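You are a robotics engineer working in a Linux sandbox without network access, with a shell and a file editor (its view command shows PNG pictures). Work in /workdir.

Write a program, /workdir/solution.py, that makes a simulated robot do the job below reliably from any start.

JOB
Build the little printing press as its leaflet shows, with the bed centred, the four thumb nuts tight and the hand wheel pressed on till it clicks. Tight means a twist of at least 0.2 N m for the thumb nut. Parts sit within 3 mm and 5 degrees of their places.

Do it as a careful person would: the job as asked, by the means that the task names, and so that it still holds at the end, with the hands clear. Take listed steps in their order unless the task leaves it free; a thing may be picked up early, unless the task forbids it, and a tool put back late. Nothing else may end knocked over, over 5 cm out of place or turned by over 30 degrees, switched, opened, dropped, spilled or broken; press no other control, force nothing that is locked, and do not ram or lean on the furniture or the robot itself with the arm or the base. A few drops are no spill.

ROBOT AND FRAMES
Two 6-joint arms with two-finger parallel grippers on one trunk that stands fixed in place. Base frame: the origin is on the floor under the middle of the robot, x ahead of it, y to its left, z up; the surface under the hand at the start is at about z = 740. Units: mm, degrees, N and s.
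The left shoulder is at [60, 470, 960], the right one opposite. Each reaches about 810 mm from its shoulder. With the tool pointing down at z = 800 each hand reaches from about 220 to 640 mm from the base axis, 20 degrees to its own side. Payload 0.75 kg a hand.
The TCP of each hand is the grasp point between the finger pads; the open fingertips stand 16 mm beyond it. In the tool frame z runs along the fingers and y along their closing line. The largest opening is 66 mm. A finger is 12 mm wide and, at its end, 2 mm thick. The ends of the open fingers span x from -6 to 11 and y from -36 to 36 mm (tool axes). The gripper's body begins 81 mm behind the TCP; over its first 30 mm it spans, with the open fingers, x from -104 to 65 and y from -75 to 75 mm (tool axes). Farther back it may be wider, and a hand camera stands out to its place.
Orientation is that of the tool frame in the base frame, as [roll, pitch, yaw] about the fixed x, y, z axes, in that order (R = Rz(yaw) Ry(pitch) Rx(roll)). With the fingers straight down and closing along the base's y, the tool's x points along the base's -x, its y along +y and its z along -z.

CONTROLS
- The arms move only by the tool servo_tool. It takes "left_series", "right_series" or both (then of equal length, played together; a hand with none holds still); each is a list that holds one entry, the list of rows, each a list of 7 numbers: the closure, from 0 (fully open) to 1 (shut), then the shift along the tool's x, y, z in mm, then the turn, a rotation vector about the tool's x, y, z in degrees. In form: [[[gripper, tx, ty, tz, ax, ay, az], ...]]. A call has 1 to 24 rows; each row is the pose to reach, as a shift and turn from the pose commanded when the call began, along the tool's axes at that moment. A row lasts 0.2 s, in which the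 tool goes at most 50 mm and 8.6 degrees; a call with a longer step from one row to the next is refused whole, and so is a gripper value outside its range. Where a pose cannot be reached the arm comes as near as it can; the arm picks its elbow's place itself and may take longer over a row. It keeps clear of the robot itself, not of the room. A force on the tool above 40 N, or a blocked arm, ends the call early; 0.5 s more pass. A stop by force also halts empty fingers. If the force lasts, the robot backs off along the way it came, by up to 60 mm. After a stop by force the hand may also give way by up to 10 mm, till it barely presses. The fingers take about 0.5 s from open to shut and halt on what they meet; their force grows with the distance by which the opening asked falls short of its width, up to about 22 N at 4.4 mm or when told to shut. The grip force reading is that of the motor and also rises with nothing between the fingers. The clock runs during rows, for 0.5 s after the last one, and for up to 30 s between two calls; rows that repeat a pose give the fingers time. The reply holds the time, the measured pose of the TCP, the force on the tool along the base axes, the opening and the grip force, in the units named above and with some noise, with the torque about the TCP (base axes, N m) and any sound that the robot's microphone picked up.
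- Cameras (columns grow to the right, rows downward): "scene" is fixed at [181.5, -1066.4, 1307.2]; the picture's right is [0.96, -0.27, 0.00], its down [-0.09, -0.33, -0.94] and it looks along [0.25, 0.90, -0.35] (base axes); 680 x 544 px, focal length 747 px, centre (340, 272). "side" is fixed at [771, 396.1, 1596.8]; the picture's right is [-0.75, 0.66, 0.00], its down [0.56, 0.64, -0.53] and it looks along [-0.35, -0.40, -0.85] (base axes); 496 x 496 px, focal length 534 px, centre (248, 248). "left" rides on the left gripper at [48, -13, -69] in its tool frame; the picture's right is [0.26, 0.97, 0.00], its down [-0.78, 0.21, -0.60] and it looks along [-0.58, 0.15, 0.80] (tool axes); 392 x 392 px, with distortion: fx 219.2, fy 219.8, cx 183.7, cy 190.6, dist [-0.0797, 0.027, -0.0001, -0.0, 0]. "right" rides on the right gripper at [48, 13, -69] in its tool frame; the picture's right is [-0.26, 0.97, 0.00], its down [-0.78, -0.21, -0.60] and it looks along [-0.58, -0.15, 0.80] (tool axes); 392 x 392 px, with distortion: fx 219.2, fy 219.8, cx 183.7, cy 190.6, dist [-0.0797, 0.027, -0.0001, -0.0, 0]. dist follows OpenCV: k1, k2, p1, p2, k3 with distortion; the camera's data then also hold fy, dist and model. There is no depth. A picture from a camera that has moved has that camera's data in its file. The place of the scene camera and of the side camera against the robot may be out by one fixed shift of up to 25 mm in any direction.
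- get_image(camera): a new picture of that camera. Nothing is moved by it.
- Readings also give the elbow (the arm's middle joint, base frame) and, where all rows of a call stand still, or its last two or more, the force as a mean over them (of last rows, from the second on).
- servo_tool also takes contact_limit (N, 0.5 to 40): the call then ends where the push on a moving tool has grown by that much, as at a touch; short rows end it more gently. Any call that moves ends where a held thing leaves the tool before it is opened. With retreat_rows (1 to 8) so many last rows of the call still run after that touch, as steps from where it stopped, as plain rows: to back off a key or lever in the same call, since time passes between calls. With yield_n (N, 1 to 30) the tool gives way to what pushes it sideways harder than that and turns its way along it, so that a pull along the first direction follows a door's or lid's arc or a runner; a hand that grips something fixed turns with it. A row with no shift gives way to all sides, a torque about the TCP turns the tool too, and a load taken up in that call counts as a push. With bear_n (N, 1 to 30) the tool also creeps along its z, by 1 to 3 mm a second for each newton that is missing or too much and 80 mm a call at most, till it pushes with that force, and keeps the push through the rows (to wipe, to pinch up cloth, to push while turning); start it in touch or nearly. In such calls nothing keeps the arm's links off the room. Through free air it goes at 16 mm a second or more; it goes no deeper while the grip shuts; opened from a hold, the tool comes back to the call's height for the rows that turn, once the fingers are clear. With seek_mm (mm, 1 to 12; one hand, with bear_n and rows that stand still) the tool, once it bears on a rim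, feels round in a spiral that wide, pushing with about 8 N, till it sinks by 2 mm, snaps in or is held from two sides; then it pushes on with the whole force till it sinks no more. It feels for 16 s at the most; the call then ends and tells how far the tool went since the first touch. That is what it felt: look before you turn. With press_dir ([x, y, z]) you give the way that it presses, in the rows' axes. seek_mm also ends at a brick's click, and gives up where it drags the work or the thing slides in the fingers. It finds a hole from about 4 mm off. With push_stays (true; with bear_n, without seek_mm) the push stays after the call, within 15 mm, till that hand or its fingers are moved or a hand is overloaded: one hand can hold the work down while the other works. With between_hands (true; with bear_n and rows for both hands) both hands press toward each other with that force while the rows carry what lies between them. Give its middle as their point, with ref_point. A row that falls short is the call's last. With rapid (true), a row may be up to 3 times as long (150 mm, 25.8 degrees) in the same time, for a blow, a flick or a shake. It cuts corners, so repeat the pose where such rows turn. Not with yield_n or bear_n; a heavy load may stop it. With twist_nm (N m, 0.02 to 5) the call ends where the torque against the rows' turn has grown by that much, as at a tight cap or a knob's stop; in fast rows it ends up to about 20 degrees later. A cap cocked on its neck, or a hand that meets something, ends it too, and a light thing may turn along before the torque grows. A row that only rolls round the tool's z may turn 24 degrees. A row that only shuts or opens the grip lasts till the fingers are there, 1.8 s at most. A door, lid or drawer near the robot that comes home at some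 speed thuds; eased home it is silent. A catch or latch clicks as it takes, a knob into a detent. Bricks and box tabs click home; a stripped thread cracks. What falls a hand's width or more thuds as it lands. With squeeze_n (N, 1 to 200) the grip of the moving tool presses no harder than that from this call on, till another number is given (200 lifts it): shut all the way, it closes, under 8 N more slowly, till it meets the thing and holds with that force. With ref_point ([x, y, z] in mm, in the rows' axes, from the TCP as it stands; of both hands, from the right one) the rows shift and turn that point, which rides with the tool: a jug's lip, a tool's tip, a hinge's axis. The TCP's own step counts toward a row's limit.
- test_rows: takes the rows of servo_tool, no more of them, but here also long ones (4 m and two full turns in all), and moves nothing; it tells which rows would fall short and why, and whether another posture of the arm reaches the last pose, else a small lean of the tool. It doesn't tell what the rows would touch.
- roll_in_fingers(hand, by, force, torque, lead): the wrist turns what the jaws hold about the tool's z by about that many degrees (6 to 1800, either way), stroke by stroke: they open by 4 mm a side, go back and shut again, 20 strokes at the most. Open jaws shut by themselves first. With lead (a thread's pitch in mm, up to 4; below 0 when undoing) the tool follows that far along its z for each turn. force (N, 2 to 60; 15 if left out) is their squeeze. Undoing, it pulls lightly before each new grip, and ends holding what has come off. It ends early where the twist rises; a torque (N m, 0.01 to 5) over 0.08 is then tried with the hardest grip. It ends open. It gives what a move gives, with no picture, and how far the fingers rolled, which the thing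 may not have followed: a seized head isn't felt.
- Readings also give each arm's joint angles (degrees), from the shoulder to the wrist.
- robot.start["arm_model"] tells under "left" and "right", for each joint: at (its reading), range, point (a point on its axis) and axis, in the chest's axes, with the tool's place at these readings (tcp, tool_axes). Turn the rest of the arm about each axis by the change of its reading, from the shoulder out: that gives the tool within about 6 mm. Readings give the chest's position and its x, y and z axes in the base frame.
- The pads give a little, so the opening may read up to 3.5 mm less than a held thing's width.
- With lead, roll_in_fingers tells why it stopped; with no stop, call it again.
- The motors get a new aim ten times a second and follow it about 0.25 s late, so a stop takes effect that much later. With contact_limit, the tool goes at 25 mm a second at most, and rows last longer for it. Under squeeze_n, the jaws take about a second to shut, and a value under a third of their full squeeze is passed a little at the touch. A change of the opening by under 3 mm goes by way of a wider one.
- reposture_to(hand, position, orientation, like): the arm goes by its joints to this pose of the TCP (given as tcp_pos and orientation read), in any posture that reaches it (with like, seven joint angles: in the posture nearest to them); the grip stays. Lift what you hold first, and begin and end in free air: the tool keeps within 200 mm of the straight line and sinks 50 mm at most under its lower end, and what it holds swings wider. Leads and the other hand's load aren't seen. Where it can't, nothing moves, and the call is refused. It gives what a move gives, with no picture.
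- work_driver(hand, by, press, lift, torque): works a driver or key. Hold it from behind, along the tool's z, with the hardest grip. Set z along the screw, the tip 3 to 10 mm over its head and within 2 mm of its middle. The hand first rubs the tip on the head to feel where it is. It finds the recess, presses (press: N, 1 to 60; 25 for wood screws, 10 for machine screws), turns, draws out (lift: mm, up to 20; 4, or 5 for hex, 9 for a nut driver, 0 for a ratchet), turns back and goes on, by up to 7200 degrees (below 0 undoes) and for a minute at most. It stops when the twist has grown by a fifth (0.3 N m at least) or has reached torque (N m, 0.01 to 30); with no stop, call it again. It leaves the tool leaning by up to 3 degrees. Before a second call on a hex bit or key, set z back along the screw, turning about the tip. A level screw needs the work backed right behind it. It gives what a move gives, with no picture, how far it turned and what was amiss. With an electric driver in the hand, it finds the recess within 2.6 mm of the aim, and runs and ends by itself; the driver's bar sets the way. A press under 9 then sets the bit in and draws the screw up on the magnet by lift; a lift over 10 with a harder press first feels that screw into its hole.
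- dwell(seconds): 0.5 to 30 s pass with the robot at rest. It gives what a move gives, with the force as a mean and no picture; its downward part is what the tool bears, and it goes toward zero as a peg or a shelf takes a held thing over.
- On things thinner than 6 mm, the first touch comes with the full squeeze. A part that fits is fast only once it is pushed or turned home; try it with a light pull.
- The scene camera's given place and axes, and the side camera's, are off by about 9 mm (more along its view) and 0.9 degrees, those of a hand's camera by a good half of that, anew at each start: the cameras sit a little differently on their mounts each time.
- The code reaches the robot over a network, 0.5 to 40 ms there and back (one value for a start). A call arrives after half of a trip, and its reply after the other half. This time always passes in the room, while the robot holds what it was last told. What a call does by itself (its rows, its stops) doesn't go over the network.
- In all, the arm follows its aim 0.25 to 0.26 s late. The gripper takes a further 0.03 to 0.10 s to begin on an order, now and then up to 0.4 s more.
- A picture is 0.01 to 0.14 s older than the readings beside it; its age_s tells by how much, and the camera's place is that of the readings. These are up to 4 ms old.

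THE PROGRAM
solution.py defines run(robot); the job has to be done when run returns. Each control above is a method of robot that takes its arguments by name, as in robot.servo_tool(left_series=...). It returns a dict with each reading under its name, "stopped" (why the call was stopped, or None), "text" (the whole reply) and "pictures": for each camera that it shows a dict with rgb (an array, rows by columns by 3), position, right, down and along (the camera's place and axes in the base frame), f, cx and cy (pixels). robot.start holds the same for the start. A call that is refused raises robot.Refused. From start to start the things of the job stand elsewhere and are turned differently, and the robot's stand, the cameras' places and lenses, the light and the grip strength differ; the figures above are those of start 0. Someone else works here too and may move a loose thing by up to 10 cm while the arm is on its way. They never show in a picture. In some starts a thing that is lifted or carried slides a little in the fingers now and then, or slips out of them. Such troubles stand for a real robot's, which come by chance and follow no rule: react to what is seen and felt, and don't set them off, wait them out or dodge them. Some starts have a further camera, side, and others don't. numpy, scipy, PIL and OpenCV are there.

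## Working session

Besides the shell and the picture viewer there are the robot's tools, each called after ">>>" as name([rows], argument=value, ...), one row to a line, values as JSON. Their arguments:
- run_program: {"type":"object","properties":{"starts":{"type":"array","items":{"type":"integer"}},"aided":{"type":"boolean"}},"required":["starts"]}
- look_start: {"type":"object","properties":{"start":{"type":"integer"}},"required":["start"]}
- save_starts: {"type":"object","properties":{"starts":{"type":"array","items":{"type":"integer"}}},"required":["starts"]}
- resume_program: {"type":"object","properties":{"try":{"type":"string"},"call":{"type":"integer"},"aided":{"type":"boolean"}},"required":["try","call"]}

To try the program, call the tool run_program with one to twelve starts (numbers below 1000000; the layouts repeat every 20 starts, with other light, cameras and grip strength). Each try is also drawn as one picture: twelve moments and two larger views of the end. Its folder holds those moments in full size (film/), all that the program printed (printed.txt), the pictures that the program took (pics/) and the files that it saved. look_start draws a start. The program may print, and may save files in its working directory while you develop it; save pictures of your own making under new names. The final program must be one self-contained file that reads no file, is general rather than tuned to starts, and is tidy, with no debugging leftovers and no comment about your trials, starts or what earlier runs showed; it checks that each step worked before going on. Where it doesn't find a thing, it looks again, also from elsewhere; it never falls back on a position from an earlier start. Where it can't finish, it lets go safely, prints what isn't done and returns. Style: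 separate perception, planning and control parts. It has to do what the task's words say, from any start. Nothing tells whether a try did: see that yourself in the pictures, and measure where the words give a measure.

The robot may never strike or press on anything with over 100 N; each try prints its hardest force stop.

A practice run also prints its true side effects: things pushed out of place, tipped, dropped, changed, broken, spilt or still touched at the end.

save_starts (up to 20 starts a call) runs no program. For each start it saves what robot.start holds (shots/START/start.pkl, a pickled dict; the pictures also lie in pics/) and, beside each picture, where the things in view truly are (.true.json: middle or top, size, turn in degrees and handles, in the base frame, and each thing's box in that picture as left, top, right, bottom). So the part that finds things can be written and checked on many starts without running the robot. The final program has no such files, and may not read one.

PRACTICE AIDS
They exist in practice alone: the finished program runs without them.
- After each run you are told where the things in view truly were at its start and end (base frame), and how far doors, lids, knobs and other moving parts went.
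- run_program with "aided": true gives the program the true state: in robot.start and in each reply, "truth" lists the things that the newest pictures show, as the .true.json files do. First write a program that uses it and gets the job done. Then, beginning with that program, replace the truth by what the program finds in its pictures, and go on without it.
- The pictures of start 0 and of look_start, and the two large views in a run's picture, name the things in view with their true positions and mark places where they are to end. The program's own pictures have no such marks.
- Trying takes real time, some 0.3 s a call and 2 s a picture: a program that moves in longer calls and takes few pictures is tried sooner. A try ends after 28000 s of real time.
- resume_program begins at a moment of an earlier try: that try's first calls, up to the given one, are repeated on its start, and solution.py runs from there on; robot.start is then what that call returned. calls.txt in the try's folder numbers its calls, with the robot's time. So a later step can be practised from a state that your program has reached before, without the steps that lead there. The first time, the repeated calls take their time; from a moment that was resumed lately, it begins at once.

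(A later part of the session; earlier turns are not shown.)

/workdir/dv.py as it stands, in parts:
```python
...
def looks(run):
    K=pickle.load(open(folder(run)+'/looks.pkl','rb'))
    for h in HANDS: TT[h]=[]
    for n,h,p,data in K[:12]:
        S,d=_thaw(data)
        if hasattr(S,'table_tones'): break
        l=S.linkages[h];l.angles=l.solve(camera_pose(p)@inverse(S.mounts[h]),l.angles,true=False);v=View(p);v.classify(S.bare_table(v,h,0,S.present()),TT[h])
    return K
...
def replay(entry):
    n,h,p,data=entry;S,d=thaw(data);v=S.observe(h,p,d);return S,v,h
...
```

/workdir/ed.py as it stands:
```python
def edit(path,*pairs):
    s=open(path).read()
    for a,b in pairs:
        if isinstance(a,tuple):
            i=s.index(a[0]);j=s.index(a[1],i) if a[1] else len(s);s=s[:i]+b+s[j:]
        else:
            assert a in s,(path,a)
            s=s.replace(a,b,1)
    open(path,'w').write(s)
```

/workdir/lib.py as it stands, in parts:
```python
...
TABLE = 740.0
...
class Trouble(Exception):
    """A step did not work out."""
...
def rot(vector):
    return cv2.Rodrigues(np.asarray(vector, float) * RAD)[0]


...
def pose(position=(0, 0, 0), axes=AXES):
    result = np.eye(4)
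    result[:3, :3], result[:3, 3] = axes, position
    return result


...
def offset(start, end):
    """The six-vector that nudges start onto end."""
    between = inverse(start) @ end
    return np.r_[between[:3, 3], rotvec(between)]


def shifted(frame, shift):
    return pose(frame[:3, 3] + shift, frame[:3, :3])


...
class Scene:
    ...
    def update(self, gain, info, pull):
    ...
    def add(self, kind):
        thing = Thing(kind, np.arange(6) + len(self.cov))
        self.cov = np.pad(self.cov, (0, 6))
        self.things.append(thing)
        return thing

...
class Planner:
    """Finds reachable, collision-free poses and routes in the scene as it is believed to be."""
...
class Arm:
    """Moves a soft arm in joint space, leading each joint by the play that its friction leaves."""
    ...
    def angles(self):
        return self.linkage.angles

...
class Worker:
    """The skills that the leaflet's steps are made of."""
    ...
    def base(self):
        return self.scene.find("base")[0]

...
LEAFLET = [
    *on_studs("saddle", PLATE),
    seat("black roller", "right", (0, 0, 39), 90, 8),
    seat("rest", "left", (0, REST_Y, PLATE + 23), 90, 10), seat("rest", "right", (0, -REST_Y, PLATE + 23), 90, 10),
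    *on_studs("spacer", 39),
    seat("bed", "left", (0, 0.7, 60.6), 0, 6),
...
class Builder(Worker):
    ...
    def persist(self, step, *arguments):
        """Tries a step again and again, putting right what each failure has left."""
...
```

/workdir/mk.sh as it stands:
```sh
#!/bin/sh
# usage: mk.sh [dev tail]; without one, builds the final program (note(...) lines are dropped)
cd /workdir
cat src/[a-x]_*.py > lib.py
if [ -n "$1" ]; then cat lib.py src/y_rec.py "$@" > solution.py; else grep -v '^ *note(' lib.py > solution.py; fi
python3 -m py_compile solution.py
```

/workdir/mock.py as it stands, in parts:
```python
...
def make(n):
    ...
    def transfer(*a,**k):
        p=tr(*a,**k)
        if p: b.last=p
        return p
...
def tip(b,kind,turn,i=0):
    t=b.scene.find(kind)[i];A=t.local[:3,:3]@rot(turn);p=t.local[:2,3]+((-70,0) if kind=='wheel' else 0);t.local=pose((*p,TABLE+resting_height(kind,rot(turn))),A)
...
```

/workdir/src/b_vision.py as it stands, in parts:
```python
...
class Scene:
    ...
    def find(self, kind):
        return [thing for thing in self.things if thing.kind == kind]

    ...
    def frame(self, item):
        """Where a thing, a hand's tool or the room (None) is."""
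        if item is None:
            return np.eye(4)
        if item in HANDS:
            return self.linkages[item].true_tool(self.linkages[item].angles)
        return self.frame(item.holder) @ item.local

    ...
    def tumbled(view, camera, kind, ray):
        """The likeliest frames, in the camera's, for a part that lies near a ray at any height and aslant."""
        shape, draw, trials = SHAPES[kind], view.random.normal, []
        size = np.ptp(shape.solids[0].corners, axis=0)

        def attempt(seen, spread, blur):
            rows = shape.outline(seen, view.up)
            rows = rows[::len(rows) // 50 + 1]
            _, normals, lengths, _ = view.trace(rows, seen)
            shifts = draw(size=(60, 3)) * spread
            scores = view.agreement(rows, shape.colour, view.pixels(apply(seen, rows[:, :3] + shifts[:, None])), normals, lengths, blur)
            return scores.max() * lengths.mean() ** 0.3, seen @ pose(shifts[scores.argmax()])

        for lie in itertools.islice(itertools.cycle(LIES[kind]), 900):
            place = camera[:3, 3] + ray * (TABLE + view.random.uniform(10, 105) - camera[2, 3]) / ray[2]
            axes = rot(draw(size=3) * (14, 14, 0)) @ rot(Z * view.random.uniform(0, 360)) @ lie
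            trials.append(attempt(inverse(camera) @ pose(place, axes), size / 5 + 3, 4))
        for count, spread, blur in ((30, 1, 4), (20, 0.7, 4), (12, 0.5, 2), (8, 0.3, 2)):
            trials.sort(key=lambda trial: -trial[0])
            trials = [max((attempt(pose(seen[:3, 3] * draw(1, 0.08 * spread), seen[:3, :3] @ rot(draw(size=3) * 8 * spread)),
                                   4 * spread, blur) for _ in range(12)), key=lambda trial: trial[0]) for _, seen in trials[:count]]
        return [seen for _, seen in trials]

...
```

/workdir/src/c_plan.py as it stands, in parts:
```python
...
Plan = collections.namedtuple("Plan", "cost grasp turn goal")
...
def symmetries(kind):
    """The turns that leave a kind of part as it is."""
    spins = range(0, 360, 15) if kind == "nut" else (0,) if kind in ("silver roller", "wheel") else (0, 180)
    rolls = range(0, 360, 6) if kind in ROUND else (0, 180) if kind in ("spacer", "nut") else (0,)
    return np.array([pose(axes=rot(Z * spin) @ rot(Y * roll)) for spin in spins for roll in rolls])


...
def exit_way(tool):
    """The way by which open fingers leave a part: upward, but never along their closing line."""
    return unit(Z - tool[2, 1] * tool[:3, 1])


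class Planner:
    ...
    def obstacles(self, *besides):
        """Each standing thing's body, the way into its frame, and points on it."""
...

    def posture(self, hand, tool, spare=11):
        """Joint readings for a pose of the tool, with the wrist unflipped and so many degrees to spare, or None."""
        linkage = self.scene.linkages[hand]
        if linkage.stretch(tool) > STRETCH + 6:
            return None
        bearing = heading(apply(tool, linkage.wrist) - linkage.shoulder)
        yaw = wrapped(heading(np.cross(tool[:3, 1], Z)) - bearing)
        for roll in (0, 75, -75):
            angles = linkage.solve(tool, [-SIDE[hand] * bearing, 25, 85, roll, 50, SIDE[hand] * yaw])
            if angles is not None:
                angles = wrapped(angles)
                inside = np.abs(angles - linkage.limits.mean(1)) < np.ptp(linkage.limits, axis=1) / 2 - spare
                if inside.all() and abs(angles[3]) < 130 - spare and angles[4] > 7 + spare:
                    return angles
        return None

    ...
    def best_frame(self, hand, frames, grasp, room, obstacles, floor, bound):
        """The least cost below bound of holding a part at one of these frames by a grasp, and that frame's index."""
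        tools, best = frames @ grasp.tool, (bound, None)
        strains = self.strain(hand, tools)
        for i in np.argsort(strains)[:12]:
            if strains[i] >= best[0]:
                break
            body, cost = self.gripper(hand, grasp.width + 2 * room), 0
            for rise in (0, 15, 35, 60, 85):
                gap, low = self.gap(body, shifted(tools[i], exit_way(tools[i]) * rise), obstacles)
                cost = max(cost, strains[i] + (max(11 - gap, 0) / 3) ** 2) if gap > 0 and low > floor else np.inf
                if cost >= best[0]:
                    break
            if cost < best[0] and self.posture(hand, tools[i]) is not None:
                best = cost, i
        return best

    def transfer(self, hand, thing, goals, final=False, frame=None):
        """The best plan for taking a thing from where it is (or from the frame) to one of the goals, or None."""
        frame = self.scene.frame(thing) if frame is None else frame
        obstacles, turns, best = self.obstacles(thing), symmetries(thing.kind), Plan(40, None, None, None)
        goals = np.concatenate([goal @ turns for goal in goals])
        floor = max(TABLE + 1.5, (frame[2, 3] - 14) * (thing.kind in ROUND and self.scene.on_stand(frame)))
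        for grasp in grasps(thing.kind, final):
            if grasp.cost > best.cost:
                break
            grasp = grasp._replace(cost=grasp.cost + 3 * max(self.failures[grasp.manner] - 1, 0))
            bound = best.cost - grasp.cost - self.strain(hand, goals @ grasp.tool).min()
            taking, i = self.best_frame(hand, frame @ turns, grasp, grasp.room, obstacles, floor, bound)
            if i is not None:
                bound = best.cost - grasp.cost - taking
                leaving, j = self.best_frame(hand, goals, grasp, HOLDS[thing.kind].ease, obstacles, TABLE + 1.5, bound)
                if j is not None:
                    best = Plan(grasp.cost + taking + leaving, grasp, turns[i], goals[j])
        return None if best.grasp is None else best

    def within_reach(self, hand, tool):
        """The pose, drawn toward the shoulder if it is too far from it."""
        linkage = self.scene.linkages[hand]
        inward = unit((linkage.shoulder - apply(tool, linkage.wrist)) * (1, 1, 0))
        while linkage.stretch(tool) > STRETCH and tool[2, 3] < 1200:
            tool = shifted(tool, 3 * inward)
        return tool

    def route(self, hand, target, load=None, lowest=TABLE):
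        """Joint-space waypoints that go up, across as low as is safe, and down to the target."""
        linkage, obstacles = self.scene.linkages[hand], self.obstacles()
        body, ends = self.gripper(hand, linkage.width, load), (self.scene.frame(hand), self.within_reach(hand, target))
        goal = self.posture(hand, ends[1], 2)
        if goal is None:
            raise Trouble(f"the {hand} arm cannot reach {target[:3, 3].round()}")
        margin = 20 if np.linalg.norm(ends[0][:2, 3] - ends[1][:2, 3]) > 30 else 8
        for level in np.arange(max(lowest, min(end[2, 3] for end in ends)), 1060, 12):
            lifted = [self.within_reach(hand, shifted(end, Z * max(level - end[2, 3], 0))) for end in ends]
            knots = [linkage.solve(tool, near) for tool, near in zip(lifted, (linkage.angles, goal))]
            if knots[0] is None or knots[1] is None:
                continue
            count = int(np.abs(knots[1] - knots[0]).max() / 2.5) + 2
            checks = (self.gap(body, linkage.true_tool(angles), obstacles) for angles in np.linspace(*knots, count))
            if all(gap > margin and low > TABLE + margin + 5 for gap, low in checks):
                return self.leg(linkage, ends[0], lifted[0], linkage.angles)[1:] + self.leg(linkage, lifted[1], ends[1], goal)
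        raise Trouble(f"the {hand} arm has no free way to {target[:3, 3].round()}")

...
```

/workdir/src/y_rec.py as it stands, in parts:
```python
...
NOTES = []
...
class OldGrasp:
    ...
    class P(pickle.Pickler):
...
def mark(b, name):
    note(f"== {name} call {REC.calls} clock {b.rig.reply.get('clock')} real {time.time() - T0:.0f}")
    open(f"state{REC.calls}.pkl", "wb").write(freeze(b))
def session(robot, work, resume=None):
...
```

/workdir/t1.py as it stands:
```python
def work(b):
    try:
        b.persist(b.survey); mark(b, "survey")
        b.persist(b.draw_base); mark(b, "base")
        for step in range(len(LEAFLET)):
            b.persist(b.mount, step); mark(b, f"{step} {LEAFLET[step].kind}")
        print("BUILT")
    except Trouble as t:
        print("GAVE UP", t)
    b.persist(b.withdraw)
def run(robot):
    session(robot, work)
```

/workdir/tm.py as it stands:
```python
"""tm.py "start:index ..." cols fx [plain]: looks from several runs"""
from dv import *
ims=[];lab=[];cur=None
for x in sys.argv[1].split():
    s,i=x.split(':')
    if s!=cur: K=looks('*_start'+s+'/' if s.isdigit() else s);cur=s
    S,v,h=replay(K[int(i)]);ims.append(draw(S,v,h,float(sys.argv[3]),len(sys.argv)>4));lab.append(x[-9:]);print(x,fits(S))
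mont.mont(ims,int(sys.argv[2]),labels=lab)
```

View /workdir/v/a.png

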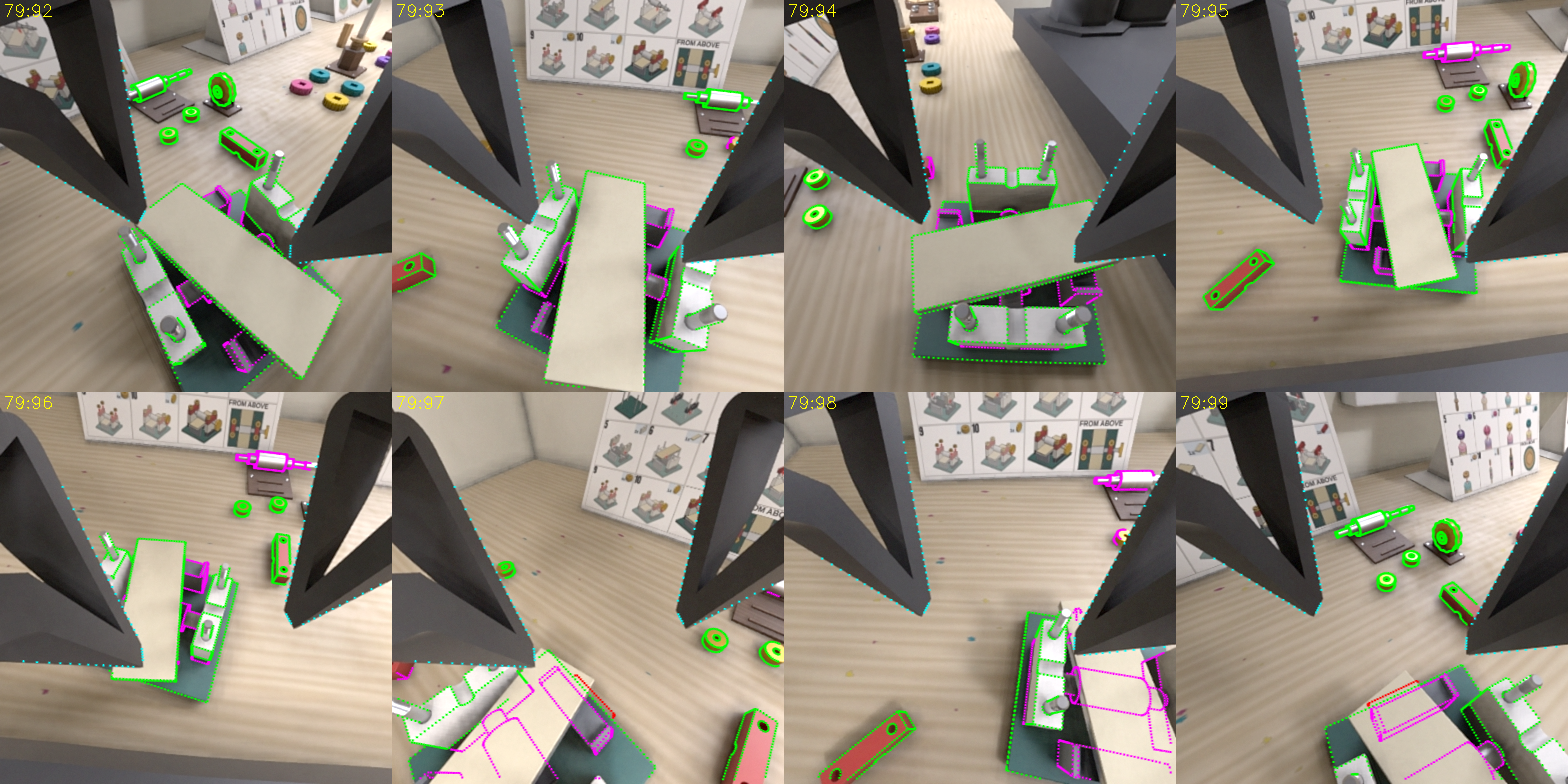

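```bash
cd /workdir && sed -i 's/view.random.uniform(10, 105)/view.random.uniform(10, 130)/' src/b_vision.py && ./mk.sh t1.py && cat > z.py <<'E'
from dv import *
K=looks('025_start79')
for i in (92,94,95):
    t0=time.time();S,v,h=replay(K[i]);P=Planner(S);t=S.find('bed')[0];B=S.frame(S.find('base')[0])
    p=P.transfer('left',t,[B@LEAFLET[7].local],True)
    print(i,t.lost,offset(B,S.frame(t)),p and (round(p.cost,1),p.grasp.manner,p.grasp.room),round(time.time()-t0,1))
E
python z.py; (OMP_NUM_THREADS=1 python mock.py "range(0,10)" > v/mock_a.txt 2>&1 & OMP_NUM_THREADS=1 python mock.py "range(10,20)" > v/mock_b.txt 2>&1; wait); cat v/mock_a.txt v/mock_b.txt > v/mock_new.txt; diff <(sed 's/ clock.*//' v/mock_old.txt) <(sed 's/ clock.*//' v/mock_new.txt) | cut -c1-250
```

```text
92 False [-5.1 -2.2 66.4 -0.   0.5 15.4] (np.float64(27.4), ('bed', True, 0, -1), 4) 9.7
94 False [  -5.2   -3.1   67.7   -2.7   -0.1 -164.6] (np.float64(23.2), ('bed', True, 0, 0), 4) 4.5
95 False [  -5.    -2.3   66.5    0.8    0.4 -164.8] (np.float64(37.1), ('bed', True, 0, -1), 3) 4.7
Still running in the background as job /tmp/bash_jobs.1000/f25f119cb98c (pid 9392).
```

```bash
cd /workdir; ps aux | grep mock | head; cut -c1-250 v/mock_a.txt v/mock_b.txt | tail -50; cat /tmp/bash_jobs.1000/f25f119cb98c/stdout | tail -5 | cut -c1-200
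```

```text
agent     9485  0.0  0.0   4320  2684 ?        S    06:03   0:00 grep mock
TROUBLE the fingers cannot get at the silver roller 528
TROUBLE the fingers cannot get at the silver roller 533
TROUBLE the fingers cannot get at the silver roller 538
TROUBLE the fingers cannot get at the silver roller 543
TROUBLE the fingers cannot get at the silver roller 548
GAVE UP the fingers cannot get at the silver roller
clock 550 cpu 370
===== 1 []
l:spacer l:saddle r:saddle r:nut/32 l:saddle r:saddle r:black roller/24 l:rest r:rest l:spacer r:spacer l:clamp l:nut l:nut l:bed TROUBLE the fingers cannot get at the silver roller 513
TROUBLE the fingers cannot get at the silver roller 523
TROUBLE the fingers cannot get at the silver roller 528
TROUBLE the fingers cannot get at the silver roller 533
TROUBLE the fingers cannot get at the silver roller 538
TROUBLE the fingers cannot get at the silver roller 543
TROUBLE the fingers cannot get at the silver roller 548
TROUBLE the fingers cannot get at the silver roller 553
TROUBLE the fingers cannot get at the silver roller 558
TROUBLE the fingers cannot get at the silver roller 563
GAVE UP the fingers cannot get at the silver roller
clock 565 cpu 373
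===== 2 []
l:spacer r:saddle/16 r:clamp r:nut/20 l:saddle r:saddle r:black roller/24 l:rest r:rest l:spacer r:spacer l:nut/8 l:nut l:bed 
===== 10 []
r:spacer r:saddle l:nut l:saddle r:saddle r:black roller/24 l:rest r:rest l:spacer r:spacer l:nut l:bed TROUBLE the fingers cannot get at the silver roller 432
TROUBLE the fingers cannot get at the silver roller 442
TROUBLE the fingers cannot get at the silver roller 447
TROUBLE the fingers cannot get at the silver roller 452
TROUBLE the fingers cannot get at the silver roller 457
TROUBLE the fingers cannot get at the silver roller 462
TROUBLE the fingers cannot get at the silver roller 467
TROUBLE the fingers cannot get at the silver roller 472
TROUBLE the fingers cannot get at the silver roller 477
TROUBLE the fingers cannot get at the silver roller 482
GAVE UP the fingers cannot get at the silver roller
clock 484 cpu 356
===== 11 []
l:spacer r:saddle l:saddle r:saddle r:black roller/24 l:rest r:rest l:spacer r:spacer l:nut l:nut l:bed TROUBLE the fingers cannot get at the silver roller 436
TROUBLE the fingers cannot get at the silver roller 446
TROUBLE the fingers cannot get at the silver roller 451
TROUBLE the fingers cannot get at the silver roller 456
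TROUBLE the fingers cannot get at the silver roller 461
TROUBLE the fingers cannot get at the silver roller 466
TROUBLE the fingers cannot get at the silver roller 471
TROUBLE the fingers cannot get at the silver roller 476
TROUBLE the fingers cannot get at the silver roller 481
TROUBLE the fingers cannot get at the silver roller 486
GAVE UP the fingers cannot get at the silver roller
clock 488 cpu 390
===== 12 []
r:spacer l:nut r:nut/32 r:nut/8 l:saddle r:saddle r:black roller/24 l:rest r:rest l:spacer r:spacer l:nut l:bed 
92 False [-5.1 -2.2 66.4 -0.   0.5 15.4] (np.float64(27.4), ('bed', True, 0, -1), 4) 9.7
94 False [  -5.2   -3.1   67.7   -2.7   -0.1 -164.6] (np.float64(23.2), ('bed', True, 0, 0), 4) 4.5
95 False [  -5.    -2.3   66.5    0.8    0.4 -164.8] (np.float64(37.1), ('bed', True, 0, -1), 3) 4.7
```

```bash
cd /workdir && pkill -f mock.py; cat > e_.py <<'E'
from ed import edit
edit('src/c_plan.py',
('spare=11','spare=5'),
('abs(angles[3]) < 130 - spare and angles[4] > 7 + spare:','abs(angles[3]) < 130 - 2 * spare and angles[4] > 5 + 2 * spare:'),
('self.posture(hand, ends[1], 2)','self.posture(hand, ends[1], 1.5)'),
('''            if cost < best[0] and self.posture(hand, tools[i]) is not None:
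''','''            ends = tools[i], self.within_reach(hand, shifted(tools[i], exit_way(tools[i]) * 55))
            if cost < best[0] and all(self.posture(hand, tool) is not None for tool in ends):
'''),
('''        obstacles, turns, best = self.obstacles(thing), symmetries(thing.kind), Plan(40, None, None, None)
''','''        obstacles, turns = self.obstacles(thing), symmetries(thing.kind)
        best = Plan(40 + 6 * self.failures.total(), None, None, None)
'''),
)
E
python e_.py && ./mk.sh t1.py && cat > t2.py <<'E'
ARMED = {}
RNG = None
_follow = Arm.follow
def follow(self, path, free=True, **o):
    if ARMED and self.held and sys._getframe(1).f_code.co_name == ARMED["in"]:
        path = list(path)
        k = max(1, int(len(path) * ARMED["share"])); ARMED.clear()
        path = path[:k + 2]
        if len(path) > 14:
            _follow(self, path[:-10], free, **o); path = path[-10:]
        rows0 = self.rows
        def rows(commands):
            r = rows0(commands)
            for row in r[-2:]: row[0] = 0.0
            return r
        self.rows, self.held = rows, None
        try: _follow(self, path, free, **o)
        finally: del self.rows
        self.closure = 0.0
        raise Trouble("let go on purpose")
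    return _follow(self, path, free, **o)
Arm.follow = follow
DUE = set()
_take = Worker.take
def take(self, hand, thing, goals, final=False):
    goal = _take(self, hand, thing, goals, final)
    if final and DUE and thing.holder == hand and sys._getframe(1).f_code.co_name == "pick":
        DUE.clear(); u = RNG.random()
        ARMED.update({"in": "line", "share": 1} if u < 0.15 else {"in": "sweep", "share": RNG.uniform(0.1, 0.7) if u < 0.6 else RNG.uniform(0.7, 1)})
        note("ARMED", thing, dict(ARMED))
    return goal
Worker.take = take
def note(*a):
    NOTES.append(" ".join(map(str, a)))
    if a[0] == "DROPPED": print("D", a[1], a[2].round().astype(int), end="; ")
def work(b):
    global RNG
    RNG = np.random.default_rng(int(abs(np.sum(b.rig.reply["left_tcp_pos"]) * 10 + np.sum(b.rig.reply["right_tcp_pos"]) * 1000)))
    first = RNG.choice(FIRSTS)
    print("from", first)
    try:
        b.persist(b.survey); mark(b, "survey")
        b.persist(b.draw_base); mark(b, "base")
        for step in range(len(LEAFLET)):
            if step in (12, 13, 14): continue
            if step >= first and (step not in (0, 1, 3, 4, 5, 6, 9, 10) or RNG.random() < 0.6): DUE.add(step)
            b.persist(b.mount, step); mark(b, f"{step} {LEAFLET[step].kind}")
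        print("BUILT")
    except Trouble as t:
        print("GAVE UP", step, t)
    b.persist(b.withdraw)
FIRSTS = (0, 0, 0, 3, 3, 5, 5, 7, 9, 9)
CAP = 2300
def run(robot):
    session(robot, work)
E
(OMP_NUM_THREADS=1 timeout 500 python mock.py "range(0,10)" > v/mock_a.txt 2>&1 & OMP_NUM_THREADS=1 timeout 500 python mock.py "range(10,20)" > v/mock_b.txt 2>&1; wait); cat v/mock_a.txt v/mock_b.txt > v/mock_new.txt; diff <(sed 's/ clock.*//' v/mock_old.txt) <(sed 's/ clock.*//' v/mock_new.txt) | cut -c1-250
```

```text
(no output)
```

```bash
cd /workdir && python tm.py "82:87 84:65 84:68" 3 1 | cut -c1-200; cat > z.py <<'E'
from mock import *
for n in eval(sys.argv[1]):
    b=make(n);b.persist(b.draw_base);b.base.local=pose((326,12,TABLE),rot(Z*-98));t0=time.time()
    print('|',end=' ')
    for i in (0,1): tip(b,'spacer',Y*90,i)
    try:
        for s in (5,6): b.persist(b.mount,s)
    except Trouble as t: print('GAVE UP',t)
    print(round(time.time()-t0))
E
(OMP_NUM_THREADS=1 timeout 300 python z.py "(2,5,9)" > v/mock_a.txt 2>&1 & OMP_NUM_THREADS=1 timeout 300 python z.py "(4,13,17)" > v/mock_b.txt 2>&1; wait); cut -c1-300 v/mock_a.txt v/mock_b.txt; ./mk.sh t2.py; python -c "import solution"
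```

```text
82:87 wheel:0.88/0.60 clamp:0.96/0.82 spacer:1.00/0.38
84:65 base:0.93/0.63 saddle*:0.88/0.35 saddle*:0.92/0.30 black *:0.78/0.38
84:68 base:0.91/0.64 spacer:0.93/0.31 saddle*:0.84/0.36 saddle*:0.93/0.31 black *:0.72/0.39
l:spacer r:saddle/16 r:clamp r:nut/20 | l:spacer/32w45 l:spacer/42 l:spacer r:spacer/48w45 r:spacer/48 r:spacer 50
l:saddle r:saddle | l:spacer/40w45 l:spacer/58 l:spacer r:spacer/32w45 r:spacer/50 r:spacer 38
r:spacer l:saddle r:saddle r:clamp l:nut | l:spacer/32w45 l:spacer/48 l:spacer r:spacer/42w45 r:spacer/50 r:spacer 47
l:spacer r:saddle | l:spacer/32w45 l:spacer/34 l:spacer r:spacer/32w45 r:spacer/48 r:spacer 47
l:spacer r:spacer r:saddle | l:spacer/32w45 l:spacer/48 l:spacer r:spacer/32w45 r:spacer/42 r:spacer 52
r:saddle/8 | l:spacer/32w45 l:spacer/42 l:spacer r:spacer/32w45 r:spacer/50 r:spacer 51
```

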